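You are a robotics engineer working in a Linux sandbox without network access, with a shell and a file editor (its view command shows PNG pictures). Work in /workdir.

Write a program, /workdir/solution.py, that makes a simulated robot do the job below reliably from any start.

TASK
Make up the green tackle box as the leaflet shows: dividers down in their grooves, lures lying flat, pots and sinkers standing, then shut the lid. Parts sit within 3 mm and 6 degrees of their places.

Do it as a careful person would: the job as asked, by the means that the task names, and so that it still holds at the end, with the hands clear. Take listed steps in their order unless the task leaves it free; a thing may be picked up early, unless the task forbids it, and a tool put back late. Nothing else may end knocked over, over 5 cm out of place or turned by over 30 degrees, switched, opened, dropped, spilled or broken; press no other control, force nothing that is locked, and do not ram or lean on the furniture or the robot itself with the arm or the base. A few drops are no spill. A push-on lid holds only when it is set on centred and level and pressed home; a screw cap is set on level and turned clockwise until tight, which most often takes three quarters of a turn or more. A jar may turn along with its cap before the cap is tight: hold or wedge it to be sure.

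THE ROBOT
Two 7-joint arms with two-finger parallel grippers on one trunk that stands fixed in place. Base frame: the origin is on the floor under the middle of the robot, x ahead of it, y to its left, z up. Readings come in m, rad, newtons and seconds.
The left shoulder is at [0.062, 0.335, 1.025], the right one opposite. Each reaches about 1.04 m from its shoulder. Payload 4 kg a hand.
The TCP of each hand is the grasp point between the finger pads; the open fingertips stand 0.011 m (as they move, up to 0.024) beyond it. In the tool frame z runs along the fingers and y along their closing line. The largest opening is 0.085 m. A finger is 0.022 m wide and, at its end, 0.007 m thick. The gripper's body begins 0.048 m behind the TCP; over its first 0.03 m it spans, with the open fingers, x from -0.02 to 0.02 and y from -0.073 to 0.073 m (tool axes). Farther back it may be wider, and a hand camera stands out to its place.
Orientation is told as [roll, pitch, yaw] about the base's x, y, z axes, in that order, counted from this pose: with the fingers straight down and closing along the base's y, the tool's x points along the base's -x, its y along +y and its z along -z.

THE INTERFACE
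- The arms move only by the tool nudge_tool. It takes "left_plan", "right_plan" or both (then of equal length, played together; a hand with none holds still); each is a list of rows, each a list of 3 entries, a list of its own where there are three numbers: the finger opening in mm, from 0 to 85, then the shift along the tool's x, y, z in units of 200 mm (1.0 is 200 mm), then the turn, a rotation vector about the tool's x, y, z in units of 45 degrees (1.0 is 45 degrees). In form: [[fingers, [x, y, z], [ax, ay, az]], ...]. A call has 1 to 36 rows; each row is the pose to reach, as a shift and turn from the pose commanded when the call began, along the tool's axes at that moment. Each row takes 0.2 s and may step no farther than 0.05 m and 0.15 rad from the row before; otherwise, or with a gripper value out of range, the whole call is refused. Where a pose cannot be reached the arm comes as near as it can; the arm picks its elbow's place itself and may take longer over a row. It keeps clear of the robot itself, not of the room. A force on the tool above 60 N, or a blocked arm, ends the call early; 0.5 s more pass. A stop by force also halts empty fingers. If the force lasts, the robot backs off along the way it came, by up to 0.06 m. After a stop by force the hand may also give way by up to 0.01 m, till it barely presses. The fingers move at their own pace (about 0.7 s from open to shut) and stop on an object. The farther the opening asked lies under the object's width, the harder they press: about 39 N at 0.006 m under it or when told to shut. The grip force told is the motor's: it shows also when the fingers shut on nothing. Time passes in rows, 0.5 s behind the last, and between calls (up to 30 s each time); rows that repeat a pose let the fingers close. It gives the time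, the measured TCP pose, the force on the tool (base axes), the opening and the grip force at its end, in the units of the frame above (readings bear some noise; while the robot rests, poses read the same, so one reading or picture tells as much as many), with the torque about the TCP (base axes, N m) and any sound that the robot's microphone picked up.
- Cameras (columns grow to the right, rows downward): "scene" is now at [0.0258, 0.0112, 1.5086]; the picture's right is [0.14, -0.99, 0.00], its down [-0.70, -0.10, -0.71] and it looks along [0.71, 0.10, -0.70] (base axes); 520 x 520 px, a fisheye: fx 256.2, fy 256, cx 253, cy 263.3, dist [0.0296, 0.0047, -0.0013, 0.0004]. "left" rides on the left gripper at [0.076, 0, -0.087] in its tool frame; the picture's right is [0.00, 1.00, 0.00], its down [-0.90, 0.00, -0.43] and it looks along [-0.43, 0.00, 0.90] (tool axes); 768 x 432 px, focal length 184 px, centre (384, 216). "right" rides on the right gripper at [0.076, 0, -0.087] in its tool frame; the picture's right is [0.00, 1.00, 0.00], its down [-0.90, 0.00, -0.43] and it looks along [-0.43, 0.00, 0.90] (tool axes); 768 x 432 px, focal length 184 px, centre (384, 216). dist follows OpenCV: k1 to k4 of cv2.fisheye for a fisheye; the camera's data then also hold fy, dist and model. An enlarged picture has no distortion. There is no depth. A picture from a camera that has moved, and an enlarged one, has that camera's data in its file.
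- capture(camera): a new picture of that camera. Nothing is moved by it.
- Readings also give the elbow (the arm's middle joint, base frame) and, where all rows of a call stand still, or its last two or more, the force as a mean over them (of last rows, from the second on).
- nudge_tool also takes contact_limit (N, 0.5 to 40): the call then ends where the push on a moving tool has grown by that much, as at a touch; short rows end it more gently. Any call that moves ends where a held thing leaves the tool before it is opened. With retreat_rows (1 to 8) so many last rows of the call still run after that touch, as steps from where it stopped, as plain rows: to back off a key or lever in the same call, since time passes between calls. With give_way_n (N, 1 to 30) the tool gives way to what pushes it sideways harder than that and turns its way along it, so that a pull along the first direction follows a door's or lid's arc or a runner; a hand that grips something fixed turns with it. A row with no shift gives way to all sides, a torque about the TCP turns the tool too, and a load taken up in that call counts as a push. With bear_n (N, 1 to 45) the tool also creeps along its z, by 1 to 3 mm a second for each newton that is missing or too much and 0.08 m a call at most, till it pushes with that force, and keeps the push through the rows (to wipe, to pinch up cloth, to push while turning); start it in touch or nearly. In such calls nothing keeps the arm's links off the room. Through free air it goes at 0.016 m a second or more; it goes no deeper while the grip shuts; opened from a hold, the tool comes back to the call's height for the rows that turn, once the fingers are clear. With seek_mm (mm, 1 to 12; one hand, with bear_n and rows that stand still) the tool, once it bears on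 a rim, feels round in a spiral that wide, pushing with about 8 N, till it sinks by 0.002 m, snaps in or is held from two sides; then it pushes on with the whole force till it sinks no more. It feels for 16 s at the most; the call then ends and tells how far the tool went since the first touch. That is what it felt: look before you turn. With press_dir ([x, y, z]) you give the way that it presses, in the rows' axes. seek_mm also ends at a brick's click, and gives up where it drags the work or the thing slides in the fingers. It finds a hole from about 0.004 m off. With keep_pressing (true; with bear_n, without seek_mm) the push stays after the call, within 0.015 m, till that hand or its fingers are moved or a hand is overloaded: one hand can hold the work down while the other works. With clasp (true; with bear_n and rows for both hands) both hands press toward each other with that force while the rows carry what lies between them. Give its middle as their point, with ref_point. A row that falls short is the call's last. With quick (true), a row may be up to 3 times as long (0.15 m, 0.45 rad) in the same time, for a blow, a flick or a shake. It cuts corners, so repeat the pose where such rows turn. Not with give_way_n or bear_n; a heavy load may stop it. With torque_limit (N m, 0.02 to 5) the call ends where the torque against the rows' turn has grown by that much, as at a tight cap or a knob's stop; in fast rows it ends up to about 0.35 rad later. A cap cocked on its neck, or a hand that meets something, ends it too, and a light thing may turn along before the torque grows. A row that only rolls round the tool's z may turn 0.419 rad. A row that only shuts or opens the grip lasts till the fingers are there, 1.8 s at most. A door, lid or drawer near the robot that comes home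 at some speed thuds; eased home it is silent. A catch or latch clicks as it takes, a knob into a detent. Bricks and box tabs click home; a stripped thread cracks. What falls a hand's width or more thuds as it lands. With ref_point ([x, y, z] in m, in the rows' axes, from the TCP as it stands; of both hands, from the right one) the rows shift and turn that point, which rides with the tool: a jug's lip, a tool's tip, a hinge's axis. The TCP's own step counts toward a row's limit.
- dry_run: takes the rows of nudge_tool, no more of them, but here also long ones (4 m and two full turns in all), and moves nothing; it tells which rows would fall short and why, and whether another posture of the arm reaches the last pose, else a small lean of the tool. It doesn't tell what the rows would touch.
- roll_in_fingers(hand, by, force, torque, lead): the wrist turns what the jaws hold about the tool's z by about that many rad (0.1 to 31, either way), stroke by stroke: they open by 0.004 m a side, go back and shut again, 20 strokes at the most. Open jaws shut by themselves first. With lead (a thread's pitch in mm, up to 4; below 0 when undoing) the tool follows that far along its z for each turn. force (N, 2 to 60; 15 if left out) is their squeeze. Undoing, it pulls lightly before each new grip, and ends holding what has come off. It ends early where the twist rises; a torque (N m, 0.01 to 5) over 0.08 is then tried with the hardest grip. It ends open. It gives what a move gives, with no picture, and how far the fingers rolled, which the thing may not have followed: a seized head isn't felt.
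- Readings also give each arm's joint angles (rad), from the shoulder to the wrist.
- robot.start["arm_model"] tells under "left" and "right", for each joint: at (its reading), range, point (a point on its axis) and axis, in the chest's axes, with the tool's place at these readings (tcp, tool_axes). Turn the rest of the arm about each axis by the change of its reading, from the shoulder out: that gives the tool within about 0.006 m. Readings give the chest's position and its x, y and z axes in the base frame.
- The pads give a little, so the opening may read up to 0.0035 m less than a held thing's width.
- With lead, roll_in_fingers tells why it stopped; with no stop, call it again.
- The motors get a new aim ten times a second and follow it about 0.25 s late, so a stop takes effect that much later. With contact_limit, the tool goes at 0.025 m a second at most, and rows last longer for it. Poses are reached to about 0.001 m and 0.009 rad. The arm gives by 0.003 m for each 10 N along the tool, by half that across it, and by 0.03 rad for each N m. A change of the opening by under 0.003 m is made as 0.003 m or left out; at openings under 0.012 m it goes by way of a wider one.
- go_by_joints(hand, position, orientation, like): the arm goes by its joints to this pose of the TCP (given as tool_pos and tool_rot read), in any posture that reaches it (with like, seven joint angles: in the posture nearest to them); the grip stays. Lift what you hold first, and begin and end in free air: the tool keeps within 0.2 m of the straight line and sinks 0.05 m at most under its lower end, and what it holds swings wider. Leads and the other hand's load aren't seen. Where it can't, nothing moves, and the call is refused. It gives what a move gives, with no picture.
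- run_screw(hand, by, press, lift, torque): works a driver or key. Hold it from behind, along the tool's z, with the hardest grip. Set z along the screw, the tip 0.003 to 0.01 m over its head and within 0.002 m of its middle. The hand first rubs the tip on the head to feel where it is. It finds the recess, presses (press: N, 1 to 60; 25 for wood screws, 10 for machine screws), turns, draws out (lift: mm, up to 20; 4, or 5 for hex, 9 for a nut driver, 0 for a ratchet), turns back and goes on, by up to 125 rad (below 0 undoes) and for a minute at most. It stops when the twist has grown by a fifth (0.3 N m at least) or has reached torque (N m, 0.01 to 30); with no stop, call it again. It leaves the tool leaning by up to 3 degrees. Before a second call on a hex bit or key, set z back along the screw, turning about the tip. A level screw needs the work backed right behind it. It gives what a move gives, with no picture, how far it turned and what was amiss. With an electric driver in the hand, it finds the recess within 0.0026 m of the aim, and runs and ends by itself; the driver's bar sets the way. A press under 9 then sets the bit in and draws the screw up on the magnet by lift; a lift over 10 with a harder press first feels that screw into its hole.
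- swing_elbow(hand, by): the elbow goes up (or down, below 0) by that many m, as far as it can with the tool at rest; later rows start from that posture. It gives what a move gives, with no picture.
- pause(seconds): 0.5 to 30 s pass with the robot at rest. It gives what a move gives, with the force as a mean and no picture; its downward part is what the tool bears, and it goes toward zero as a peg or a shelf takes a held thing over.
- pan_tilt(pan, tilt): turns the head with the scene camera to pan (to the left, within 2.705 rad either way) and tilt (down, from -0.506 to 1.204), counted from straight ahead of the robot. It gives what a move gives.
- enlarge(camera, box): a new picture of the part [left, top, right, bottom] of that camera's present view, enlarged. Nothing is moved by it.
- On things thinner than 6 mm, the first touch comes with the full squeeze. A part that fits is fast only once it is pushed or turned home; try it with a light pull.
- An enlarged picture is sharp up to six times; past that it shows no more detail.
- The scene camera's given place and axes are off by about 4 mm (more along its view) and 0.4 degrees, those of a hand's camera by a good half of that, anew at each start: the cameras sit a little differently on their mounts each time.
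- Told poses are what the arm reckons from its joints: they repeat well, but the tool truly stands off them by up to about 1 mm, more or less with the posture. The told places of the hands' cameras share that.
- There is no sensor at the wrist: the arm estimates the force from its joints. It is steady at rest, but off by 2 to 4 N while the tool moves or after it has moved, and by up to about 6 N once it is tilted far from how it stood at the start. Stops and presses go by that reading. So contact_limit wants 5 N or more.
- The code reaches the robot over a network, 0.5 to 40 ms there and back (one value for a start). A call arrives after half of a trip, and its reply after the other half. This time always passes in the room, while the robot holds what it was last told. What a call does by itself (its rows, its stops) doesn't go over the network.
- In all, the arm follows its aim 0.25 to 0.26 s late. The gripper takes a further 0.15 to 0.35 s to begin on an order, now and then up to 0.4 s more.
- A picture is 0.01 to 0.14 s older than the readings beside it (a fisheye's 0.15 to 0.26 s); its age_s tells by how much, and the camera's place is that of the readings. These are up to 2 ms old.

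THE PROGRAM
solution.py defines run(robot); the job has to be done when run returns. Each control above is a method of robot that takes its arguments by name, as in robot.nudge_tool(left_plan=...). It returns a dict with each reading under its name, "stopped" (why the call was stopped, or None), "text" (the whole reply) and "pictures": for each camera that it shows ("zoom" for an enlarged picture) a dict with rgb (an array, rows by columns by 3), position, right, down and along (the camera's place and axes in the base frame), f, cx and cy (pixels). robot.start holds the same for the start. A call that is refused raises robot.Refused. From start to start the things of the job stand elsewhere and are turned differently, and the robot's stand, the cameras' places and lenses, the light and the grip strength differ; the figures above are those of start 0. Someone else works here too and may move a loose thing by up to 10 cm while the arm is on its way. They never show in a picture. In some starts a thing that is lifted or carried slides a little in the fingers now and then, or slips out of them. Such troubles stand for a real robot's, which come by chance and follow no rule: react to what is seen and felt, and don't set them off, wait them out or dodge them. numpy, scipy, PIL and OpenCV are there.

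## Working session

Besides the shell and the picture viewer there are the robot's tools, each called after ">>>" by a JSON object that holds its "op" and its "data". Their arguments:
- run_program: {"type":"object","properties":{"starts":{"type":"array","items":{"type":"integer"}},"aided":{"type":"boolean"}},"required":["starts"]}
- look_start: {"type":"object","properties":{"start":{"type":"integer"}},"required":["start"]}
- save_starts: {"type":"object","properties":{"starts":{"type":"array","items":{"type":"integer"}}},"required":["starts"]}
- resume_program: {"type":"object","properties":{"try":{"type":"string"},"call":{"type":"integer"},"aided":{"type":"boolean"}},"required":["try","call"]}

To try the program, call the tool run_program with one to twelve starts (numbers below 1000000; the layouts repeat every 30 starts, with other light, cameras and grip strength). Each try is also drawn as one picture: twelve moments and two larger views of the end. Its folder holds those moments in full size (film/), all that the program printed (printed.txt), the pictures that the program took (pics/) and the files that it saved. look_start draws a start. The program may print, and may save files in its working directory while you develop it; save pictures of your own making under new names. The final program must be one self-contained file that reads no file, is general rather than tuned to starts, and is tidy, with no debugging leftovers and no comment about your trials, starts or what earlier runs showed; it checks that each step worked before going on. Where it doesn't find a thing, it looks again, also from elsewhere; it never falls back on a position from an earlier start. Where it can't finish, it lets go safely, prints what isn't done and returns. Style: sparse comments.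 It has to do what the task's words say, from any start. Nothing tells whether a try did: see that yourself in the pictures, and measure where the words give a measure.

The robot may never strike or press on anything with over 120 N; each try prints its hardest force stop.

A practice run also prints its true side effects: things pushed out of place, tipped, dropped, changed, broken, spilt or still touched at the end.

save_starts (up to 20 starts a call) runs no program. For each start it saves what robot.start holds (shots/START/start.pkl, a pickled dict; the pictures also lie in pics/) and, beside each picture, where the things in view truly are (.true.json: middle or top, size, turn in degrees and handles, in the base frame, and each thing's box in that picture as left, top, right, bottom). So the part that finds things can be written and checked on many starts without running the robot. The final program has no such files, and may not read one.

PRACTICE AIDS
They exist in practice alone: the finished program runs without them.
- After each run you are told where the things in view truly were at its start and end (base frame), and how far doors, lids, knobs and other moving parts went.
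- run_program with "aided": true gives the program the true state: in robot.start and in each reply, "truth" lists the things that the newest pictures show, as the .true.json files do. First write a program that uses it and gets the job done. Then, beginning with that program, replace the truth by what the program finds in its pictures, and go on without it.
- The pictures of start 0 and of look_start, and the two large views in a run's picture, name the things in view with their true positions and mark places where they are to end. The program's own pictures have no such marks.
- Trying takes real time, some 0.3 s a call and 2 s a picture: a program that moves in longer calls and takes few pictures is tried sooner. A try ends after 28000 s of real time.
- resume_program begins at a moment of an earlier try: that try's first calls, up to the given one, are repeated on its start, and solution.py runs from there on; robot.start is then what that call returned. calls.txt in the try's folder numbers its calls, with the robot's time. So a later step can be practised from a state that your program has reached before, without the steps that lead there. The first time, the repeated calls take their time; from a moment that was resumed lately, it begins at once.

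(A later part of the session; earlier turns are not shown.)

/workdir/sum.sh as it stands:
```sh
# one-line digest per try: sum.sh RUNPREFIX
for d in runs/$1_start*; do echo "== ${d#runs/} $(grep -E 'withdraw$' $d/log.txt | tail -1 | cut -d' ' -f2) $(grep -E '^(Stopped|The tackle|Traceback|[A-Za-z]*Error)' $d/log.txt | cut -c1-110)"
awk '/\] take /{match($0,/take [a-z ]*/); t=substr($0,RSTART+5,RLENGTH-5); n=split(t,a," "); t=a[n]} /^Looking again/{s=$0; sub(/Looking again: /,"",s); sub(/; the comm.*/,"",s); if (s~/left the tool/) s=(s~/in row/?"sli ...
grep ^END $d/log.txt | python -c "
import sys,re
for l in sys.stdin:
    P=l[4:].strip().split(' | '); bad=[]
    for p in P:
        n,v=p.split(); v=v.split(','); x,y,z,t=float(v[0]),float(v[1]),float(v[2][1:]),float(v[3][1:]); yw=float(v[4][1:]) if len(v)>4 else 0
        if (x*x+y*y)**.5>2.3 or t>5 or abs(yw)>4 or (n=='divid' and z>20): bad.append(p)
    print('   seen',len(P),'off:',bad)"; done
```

>>> {"op": "run_program", "data": {"starts": [122,125,126,127,128,129,130,131], "aided": true}}

```text
start 122: the program ran to its end; ended at 916 s after 671 calls; force stops 0; side effects: none; picture: runs/042_start122/film.png
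truly, at the start (base frame, m): green tackle box middle [0.656, 0.034, 0.757], turned 32.0 degrees; box divider middle [0.463, 0.284, 0.761], turned -88.0 degrees; box divider middle [0.464, 0.25, 0.761], turned -88.0 degrees; box divider middle [0.465, 0.216, 0.761], turned -88.0 degrees; box divider middle [0.466, 0.182, 0.761], turned -88.0 degrees; box divider middle [0.468, 0.148, 0.761], turned -88.0 degrees; box divider middle [0.469, 0.114, 0.761], turned -88.0 degrees; green minnow lure middle [0.581, 0.288, 0.748], turned -71.0 degrees; white popper lure middle [0.668, 0.397, 0.748], turned -79.0 degrees; orange crank lure middle [0.514, 0.378, 0.748], turned 11.0 degrees; yellow shot pot middle [0.729, -0.177, 0.753], turned -101.0 degrees; blue swivel pot middle [0.599, -0.145, 0.753], turned -121.0 degrees; red bead pot middle [0.738, -0.372, 0.753], turned 35.0 degrees; bell sinker middle [0.536, -0.194, 0.753], turned -71.0 degrees; bell sinker middle [0.492, -0.187, 0.753], turned -102.0 degrees; bell sinker middle [0.765, -0.326, 0.753], turned 90.0 degrees
truly, at the end (base frame, m): green tackle box middle [0.612, 0.035, 0.757], turned 32.0 degrees; box divider middle [0.679, 0.11, 0.759], turned -148.0 degrees; box divider middle [0.658, 0.098, 0.759], turned -149.0 degrees; box divider middle [0.576, 0.048, 0.759], turned -148.0 degrees; box divider middle [0.546, -0.04, 0.759], turned 32.0 degrees; box divider middle [0.586, -0.015, 0.759], turned 31.0 degrees; box divider middle [0.648, 0.022, 0.759], turned 31.0 degrees; green minnow lure middle [0.535, 0.022, 0.752], turned -148.0 degrees; white popper lure middle [0.687, 0.048, 0.752], turned -148.0 degrees; orange crank lure middle [0.617, 0.004, 0.752], turned 31.0 degrees; yellow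 shot pot middle [0.598, 0.06, 0.757], turned -123.0 degrees; blue swivel pot middle [0.638, 0.086, 0.757], turned -73.0 degrees; red bead pot middle [0.565, -0.028, 0.757], turned -15.0 degrees; bell sinker middle [0.534, -0.046, 0.757], turned -153.0 degrees; bell sinker middle [0.689, 0.117, 0.757], turned -44.0 degrees; bell sinker middle [0.668, 0.104, 0.757], turned -164.0 degrees

start 125: the program ran to its end; ended at 758 s after 585 calls; force stops 0; side effects: none; picture: runs/042_start125/film.png
truly, at the start (base frame, m): green tackle box middle [0.507, 0.006, 0.757], turned -7.0 degrees; box divider middle [0.38, 0.426, 0.761], turned -71.0 degrees; box divider middle [0.391, 0.394, 0.761], turned -71.0 degrees; box divider middle [0.402, 0.362, 0.761], turned -71.0 degrees; box divider middle [0.413, 0.329, 0.761], turned -71.0 degrees; box divider middle [0.424, 0.297, 0.761], turned -71.0 degrees; box divider middle [0.434, 0.265, 0.761], turned -71.0 degrees; green minnow lure middle [0.6, 0.219, 0.748], turned 173.0 degrees; white popper lure middle [0.633, 0.329, 0.748], turned -37.0 degrees; orange crank lure middle [0.544, 0.262, 0.748], turned 2.0 degrees; yellow shot pot middle [0.352, -0.223, 0.753], turned 70.0 degrees; blue swivel pot middle [0.447, -0.24, 0.753], turned -115.0 degrees; red bead pot middle [0.458, -0.158, 0.753], turned -8.0 degrees; bell sinker middle [0.465, -0.112, 0.753], turned 170.0 degrees; bell sinker middle [0.435, -0.322, 0.753], turned -124.0 degrees; bell sinker middle [0.359, -0.15, 0.753], turned 1.0 degrees
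truly, at the end (base frame, m): green tackle box middle [0.507, 0.007, 0.757], turned -7.0 degrees; box divider middle [0.527, -0.026, 0.759], turned 173.0 degrees; box divider middle [0.456, -0.017, 0.759], turned 173.0 degrees; box divider middle [0.408, -0.011, 0.759], turned 173.0 degrees; box divider middle [0.606, 0.024, 0.759], turned 173.0 degrees; box divider middle [0.582, 0.028, 0.759], turned 173.0 degrees; box divider middle [0.487, 0.039, 0.759], turned 173.0 degrees; green minnow lure middle [0.44, 0.046, 0.752], turned 173.0 degrees; white popper lure middle [0.575, -0.031, 0.752], turned -6.0 degrees; orange crank lure middle [0.492, -0.02, 0.752], turned -7.0 degrees; yellow shot pot middle [0.511, 0.036, 0.757], turned 83.0 degrees; blue swivel pot middle [0.558, 0.03, 0.757], turned -105.0 degrees; red bead pot middle [0.432, -0.013, 0.757], turned -60.0 degrees; bell sinker middle [0.618, 0.023, 0.757], turned 50.0 degrees; bell sinker middle [0.395, -0.009, 0.757], turned 162.0 degrees; bell sinker middle [0.594, 0.027, 0.757], turned 47.0 degrees

start 126: the program ran to its end; ended at 916 s after 686 calls; force stops 0; side effects: none; picture: runs/042_start126/film.png
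truly, at the start (base frame, m): green tackle box middle [0.444, -0.05, 0.757], turned -174.0 degrees; box divider middle [0.32, 0.363, 0.761], turned -91.0 degrees; box divider middle [0.319, 0.329, 0.761], turned -91.0 degrees; box divider middle [0.319, 0.295, 0.761], turned -91.0 degrees; box divider middle [0.318, 0.261, 0.761], turned -91.0 degrees; box divider middle [0.317, 0.227, 0.761], turned -91.0 degrees; box divider middle [0.317, 0.193, 0.761], turned -91.0 degrees; green minnow lure middle [0.412, 0.143, 0.748], turned -132.0 degrees; white popper lure middle [0.491, 0.332, 0.748], turned 38.0 degrees; orange crank lure middle [0.48, 0.145, 0.748], turned -94.0 degrees; yellow shot pot middle [0.624, -0.162, 0.753], turned 148.0 degrees; blue swivel pot middle [0.258, -0.006, 0.753], turned 141.0 degrees; red bead pot middle [0.369, -0.249, 0.753], turned -30.0 degrees; bell sinker middle [0.557, -0.346, 0.753], turned -21.0 degrees; bell sinker middle [0.335, -0.17, 0.753], turned -174.0 degrees; bell sinker middle [0.491, -0.151, 0.753], turned 30.0 degrees
truly, at the end (base frame, m): green tackle box middle [0.443, -0.049, 0.757], turned -173.0 degrees; box divider middle [0.536, -0.009, 0.759], turned -173.0 degrees; box divider middle [0.416, -0.022, 0.759], turned -173.0 degrees; box divider middle [0.487, -0.014, 0.759], turned -173.0 degrees; box divider middle [0.352, -0.089, 0.759], turned 7.0 degrees; box divider middle [0.376, -0.086, 0.759], turned 7.0 degrees; box divider middle [0.471, -0.076, 0.759], turned 6.0 degrees; green minnow lure middle [0.518, -0.069, 0.752], turned -174.0 degrees; white popper lure middle [0.369, -0.029, 0.752], turned 5.0 degrees; orange crank lure middle [0.451, -0.018, 0.752], turned -174.0 degrees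; yellow shot pot middle [0.446, -0.079, 0.757], turned -69.0 degrees; blue swivel pot middle [0.399, -0.084, 0.757], turned 148.0 degrees; red bead pot middle [0.511, -0.011, 0.757], turned -142.0 degrees; bell sinker middle [0.363, -0.087, 0.757], turned 175.0 degrees; bell sinker middle [0.339, -0.092, 0.757], turned 41.0 degrees; bell sinker middle [0.547, -0.007, 0.757], turned 67.0 degrees

start 127: the program ran to its end; ended at 1270 s after 947 calls; force stops 0; side effects: none; picture: runs/042_start127/film.png
truly, at the start (base frame, m): green tackle box middle [0.619, -0.059, 0.757], turned -106.0 degrees; box divider middle [0.464, 0.26, 0.761], turned -94.0 degrees; box divider middle [0.462, 0.226, 0.761], turned -94.0 degrees; box divider middle [0.459, 0.192, 0.761], turned -94.0 degrees; box divider middle [0.457, 0.158, 0.761], turned -94.0 degrees; box divider middle [0.454, 0.124, 0.761], turned -94.0 degrees; box divider middle [0.452, 0.09, 0.761], turned -94.0 degrees; green minnow lure middle [0.667, 0.185, 0.748], turned 84.0 degrees; white popper lure middle [0.626, 0.4, 0.748], turned 38.0 degrees; orange crank lure middle [0.549, 0.193, 0.748], turned 120.0 degrees; yellow shot pot middle [0.702, -0.24, 0.753], turned -62.0 degrees; blue swivel pot middle [0.559, -0.296, 0.753], turned -166.0 degrees; red bead pot middle [0.74, -0.332, 0.753], turned -134.0 degrees; bell sinker middle [0.457, -0.276, 0.753], turned -63.0 degrees; bell sinker middle [0.396, 0.048, 0.753], turned -31.0 degrees; bell sinker middle [0.396, -0.312, 0.753], turned -13.0 degrees
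truly, at the end (base frame, m): green tackle box middle [0.619, -0.058, 0.757], turned -106.0 degrees; box divider middle [0.583, -0.073, 0.759], turned -106.0 degrees; box divider middle [0.604, -0.003, 0.759], turned -106.0 degrees; box divider middle [0.616, 0.043, 0.759], turned -106.0 degrees; box divider middle [0.621, -0.158, 0.759], turned 74.0 degrees; box divider middle [0.628, -0.135, 0.759], turned 74.0 degrees; box divider middle [0.654, -0.043, 0.759], turned 74.0 degrees; green minnow lure middle [0.667, 0.003, 0.752], turned 75.0 degrees; white popper lure middle [0.571, -0.118, 0.752], turned 76.0 degrees; orange crank lure middle [0.595, -0.036, 0.752], turned 72.0 degrees; yellow shot pot middle [0.647, -0.066, 0.757], turned -111.0 degrees; blue swivel pot middle [0.635, -0.112, 0.757], turned -127.0 degrees; red bead pot middle [0.61, 0.019, 0.757], turned -143.0 degrees; bell sinker middle [0.618, -0.17, 0.757], turned 86.0 degrees; bell sinker middle [0.624, -0.146, 0.757], turned -5.0 degrees; bell sinker middle [0.62, 0.055, 0.757], turned -8.0 degrees

start 128: the program ran to its end; ended at 1322 s after 888 calls; force stops 0; side effects: none; picture: runs/042_start128/film.png
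truly, at the start (base frame, m): green tackle box middle [0.48, 0.077, 0.757], turned 5.0 degrees; box divider middle [0.425, 0.478, 0.761], turned -97.0 degrees; box divider middle [0.421, 0.444, 0.761], turned -97.0 degrees; box divider middle [0.417, 0.41, 0.761], turned -97.0 degrees; box divider middle [0.413, 0.377, 0.761], turned -97.0 degrees; box divider middle [0.408, 0.343, 0.761], turned -97.0 degrees; box divider middle [0.404, 0.309, 0.761], turned -97.0 degrees; green minnow lure middle [0.55, 0.243, 0.748], turned 43.0 degrees; white popper lure middle [0.632, 0.293, 0.748], turned 107.0 degrees; orange crank lure middle [0.607, 0.407, 0.748], turned -71.0 degrees; yellow shot pot middle [0.464, -0.343, 0.753], turned 29.0 degrees; blue swivel pot middle [0.466, -0.094, 0.753], turned 102.0 degrees; red bead pot middle [0.698, -0.028, 0.753], turned -116.0 degrees; bell sinker middle [0.451, -0.288, 0.753], turned -51.0 degrees; bell sinker middle [0.352, -0.15, 0.753], turned -22.0 degrees; bell sinker middle [0.518, -0.243, 0.753], turned 117.0 degrees
truly, at the end (base frame, m): green tackle box middle [0.48, 0.077, 0.757], turned 5.0 degrees; box divider middle [0.454, 0.104, 0.759], turned -176.0 degrees; box divider middle [0.549, 0.113, 0.759], turned -175.0 degrees; box divider middle [0.573, 0.113, 0.759], turned -175.0 degrees; box divider middle [0.386, 0.04, 0.759], turned -175.0 degrees; box divider middle [0.434, 0.043, 0.759], turned -176.0 degrees; box divider middle [0.507, 0.049, 0.759], turned -175.0 degrees; green minnow lure middle [0.405, 0.1, 0.752], turned -175.0 degrees; white popper lure middle [0.554, 0.053, 0.752], turned 5.0 degrees; orange crank lure middle [0.471, 0.047, 0.752], turned 3.0 degrees; yellow shot pot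 middle [0.478, 0.106, 0.757], turned 120.0 degrees; blue swivel pot middle [0.525, 0.109, 0.757], turned 117.0 degrees; red bead pot middle [0.41, 0.041, 0.757], turned -87.0 degrees; bell sinker middle [0.585, 0.116, 0.757], turned 34.0 degrees; bell sinker middle [0.374, 0.039, 0.757], turned 153.0 degrees; bell sinker middle [0.561, 0.113, 0.757], turned -153.0 degrees

start 129: the program ran to its end; ended at 2008 s after 1095 calls; force stops 0; side effects: none; picture: runs/042_start129/film.png
truly, at the start (base frame, m): green tackle box middle [0.575, 0.03, 0.757], turned -90.0 degrees; box divider middle [0.408, 0.437, 0.761], turned -80.0 degrees; box divider middle [0.414, 0.403, 0.761], turned -80.0 degrees; box divider middle [0.42, 0.37, 0.761], turned -80.0 degrees; box divider middle [0.426, 0.336, 0.761], turned -80.0 degrees; box divider middle [0.432, 0.303, 0.761], turned -80.0 degrees; box divider middle [0.438, 0.269, 0.761], turned -80.0 degrees; green minnow lure middle [0.576, 0.495, 0.748], turned 66.0 degrees; white popper lure middle [0.541, 0.401, 0.748], turned 142.0 degrees; orange crank lure middle [0.635, 0.229, 0.748], turned -82.0 degrees; yellow shot pot middle [0.462, 0.045, 0.753], turned 35.0 degrees; blue swivel pot middle [0.503, -0.162, 0.753], turned 29.0 degrees; red bead pot middle [0.474, -0.301, 0.753], turned -140.0 degrees; bell sinker middle [0.46, -0.022, 0.753], turned 89.0 degrees; bell sinker middle [0.575, -0.155, 0.753], turned 149.0 degrees; bell sinker middle [0.554, -0.334, 0.753], turned 72.0 degrees
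truly, at the end (base frame, m): green tackle box middle [0.575, 0.029, 0.757], turned -90.0 degrees; box divider middle [0.546, 0.124, 0.759], turned -90.0 degrees; box divider middle [0.545, 0.005, 0.759], turned -90.0 degrees; box divider middle [0.545, 0.077, 0.759], turned -90.0 degrees; box divider middle [0.604, -0.068, 0.759], turned 90.0 degrees; box divider middle [0.604, -0.043, 0.759], turned 90.0 degrees; box divider middle [0.605, 0.052, 0.759], turned 90.0 degrees; green minnow lure middle [0.604, 0.101, 0.752], turned 90.0 degrees; white popper lure middle [0.545, -0.043, 0.752], turned 89.0 degrees; orange crank lure middle [0.545, 0.04, 0.752], turned 90.0 degrees; yellow shot pot middle [0.605, 0.028, 0.757], turned 6.0 degrees; blue swivel pot middle [0.605, -0.019, 0.757], turned 64.0 degrees; red bead pot middle [0.399, -0.002, 0.753], turned 122.0 degrees; bell sinker middle [0.604, -0.055, 0.757], turned 35.0 degrees; bell sinker middle [0.549, 0.135, 0.757], turned -133.0 degrees; bell sinker middle [0.605, -0.08, 0.757], turned 78.0 degrees

start 130: the program ran to its end; ended at 2036 s after 1048 calls; force stops 0; side effects: none; picture: runs/042_start130/film.png
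truly, at the start (base frame, m): green tackle box middle [0.432, 0.087, 0.757], turned -49.0 degrees; box divider middle [0.39, 0.43, 0.761], turned -97.0 degrees; box divider middle [0.386, 0.396, 0.761], turned -97.0 degrees; box divider middle [0.381, 0.363, 0.761], turned -97.0 degrees; box divider middle [0.377, 0.329, 0.761], turned -97.0 degrees; box divider middle [0.372, 0.295, 0.761], turned -97.0 degrees; box divider middle [0.368, 0.261, 0.761], turned -97.0 degrees; green minnow lure middle [0.406, 0.492, 0.748], turned -152.0 degrees; white popper lure middle [0.54, 0.438, 0.748], turned -20.0 degrees; orange crank lure middle [0.52, 0.288, 0.748], turned 1.0 degrees; yellow shot pot middle [0.41, -0.114, 0.753], turned -138.0 degrees; blue swivel pot middle [0.344, -0.365, 0.753], turned -68.0 degrees; red bead pot middle [0.601, -0.18, 0.753], turned -7.0 degrees; bell sinker middle [0.552, -0.117, 0.753], turned 149.0 degrees; bell sinker middle [0.34, -0.255, 0.753], turned 99.0 degrees; bell sinker middle [0.522, -0.238, 0.753], turned -59.0 degrees
truly, at the end (base frame, m): green tackle box middle [0.432, 0.086, 0.757], turned -49.0 degrees; box divider middle [0.439, 0.123, 0.759], turned 131.0 degrees; box divider middle [0.501, 0.051, 0.759], turned 131.0 degrees; box divider middle [0.347, 0.139, 0.759], turned -48.0 degrees; box divider middle [0.517, 0.033, 0.759], turned 131.0 degrees; box divider middle [0.426, 0.048, 0.759], turned 131.0 degrees; box divider middle [0.378, 0.102, 0.759], turned 131.0 degrees; green minnow lure middle [0.406, 0.16, 0.752], turned 128.0 degrees; white popper lure middle [0.458, 0.012, 0.752], turned 131.0 degrees; orange crank lure middle [0.402, 0.076, 0.752], turned -49.0 degrees; yellow shot pot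 middle [0.455, 0.105, 0.757], turned -95.0 degrees; blue swivel pot middle [0.485, 0.068, 0.757], turned 36.0 degrees; red bead pot middle [0.363, 0.121, 0.757], turned 71.0 degrees; bell sinker middle [0.508, 0.04, 0.757], turned -101.0 degrees; bell sinker middle [0.34, -0.255, 0.753], turned 99.0 degrees; bell sinker middle [0.522, -0.238, 0.753], turned -59.0 degrees

start 131: the program ran to its end; ended at 774 s after 621 calls; force stops 0; side effects: none; picture: runs/042_start131/film.png
truly, at the start (base frame, m): green tackle box middle [0.609, 0.071, 0.757], turned 128.0 degrees; box divider middle [0.449, 0.439, 0.761], turned -90.0 degrees; box divider middle [0.449, 0.405, 0.761], turned -90.0 degrees; box divider middle [0.449, 0.371, 0.761], turned -90.0 degrees; box divider middle [0.45, 0.337, 0.761], turned -90.0 degrees; box divider middle [0.45, 0.303, 0.761], turned -90.0 degrees; box divider middle [0.45, 0.269, 0.761], turned -90.0 degrees; green minnow lure middle [0.594, 0.454, 0.748], turned 27.0 degrees; white popper lure middle [0.597, 0.286, 0.748], turned 76.0 degrees; orange crank lure middle [0.681, 0.3, 0.748], turned -78.0 degrees; yellow shot pot middle [0.822, -0.015, 0.753], turned 19.0 degrees; blue swivel pot middle [0.439, -0.211, 0.753], turned -48.0 degrees; red bead pot middle [0.427, -0.116, 0.753], turned 6.0 degrees; bell sinker middle [0.568, -0.142, 0.753], turned 139.0 degrees; bell sinker middle [0.688, -0.118, 0.753], turned -101.0 degrees; bell sinker middle [0.452, -0.274, 0.753], turned -142.0 degrees
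truly, at the end (base frame, m): green tackle box middle [0.609, 0.071, 0.757], turned 128.0 degrees; box divider middle [0.601, 0.034, 0.759], turned -52.0 degrees; box divider middle [0.542, 0.109, 0.759], turned -52.0 degrees; box divider middle [0.662, 0.051, 0.759], turned -52.0 degrees; box divider middle [0.692, 0.013, 0.759], turned 128.0 degrees; box divider middle [0.618, 0.108, 0.759], turned -52.0 degrees; box divider middle [0.527, 0.128, 0.759], turned -52.0 degrees; green minnow lure middle [0.631, -0.004, 0.752], turned -52.0 degrees; white popper lure middle [0.589, 0.144, 0.752], turned -53.0 degrees; orange crank lure middle [0.641, 0.079, 0.752], turned -53.0 degrees; yellow shot pot middle [0.587, 0.053, 0.757], turned -67.0 degrees; blue swivel pot middle [0.556, 0.091, 0.757], turned -26.0 degrees; red bead pot middle [0.677, 0.034, 0.757], turned 39.0 degrees; bell sinker middle [0.521, 0.138, 0.757], turned -122.0 degrees; bell sinker middle [0.535, 0.118, 0.757], turned -54.0 degrees; bell sinker middle [0.699, 0.003, 0.757], turned -107.0 degrees
```

```bash
cd /workdir; sh sum.sh 042
```

```text
== 042_start122 913s] The tackle box is made up and shut.
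the yellow shot pot isn't where it was; 

   seen 15 off: []
== 042_start125 755s] The tackle box is made up and shut.

   seen 15 off: []
== 042_start126 913s] The tackle box is made up and shut.

   seen 15 off: []
== 042_start127 1268s] The tackle box is made up and shut.
something is in the fingers' way; 

   seen 15 off: ['crank -3,0,z12,t3,y-2']
== 042_start128 1319s] The tackle box is made up and shut.
slip minnow; the green minnow isn't where it was; SWINGSLIP sinker; the sinker isn't where it was; 

   seen 15 off: []
== 042_start129 2005s] Stopped: dev time limit. Not done: divider, red bead pot, sinker, shutting the lid.
the yellow shot pot isn't where it was; the sinker isn't where it was; something is in the fingers' way; the sinker isn't where it was; something is in the fingers' way; something is in the fingers' way; something is in the fingers' way; something is in the fingers' way; something is in the fingers' way; something is in the fingers' way; 

   seen 15 off: ['bead 103,-146,z13,t0', 'sinke 3,3,z17,t0']
== 042_start130 2029s] Stopped: dev time limit. Not done: sinker, sinker, sinker, shutting the lid.
something is in the fingers' way; the sinker isn't where it was; something is in the fingers' way; 

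   seen 15 off: ['sinke 1,-3,z17,t0', 'sinke 87,-323,z13,t0', 'sinke 194,-175,z13,t0']
== 042_start131 771s] The tackle box is made up and shut.
slip divider; 

   seen 15 off: ['sinke -2,-2,z17,t0']
```

```bash
cd /workdir; wc -l src/*; ls runs | tail -12
```

```text
   151 src/a_base.py
    89 src/b_arm.py
   138 src/bb_things.py
   149 src/c_see.py
   232 src/cc_find.py
   206 src/cd_stray.py
   135 src/d_rig.py
   559 src/e_plan.py
   741 src/f_job.py
  2400 total
040_start125
041_start123
041_start124
041_start128
042_start122
042_start125
042_start126
042_start127
042_start128
042_start129
042_start130
042_start131
```

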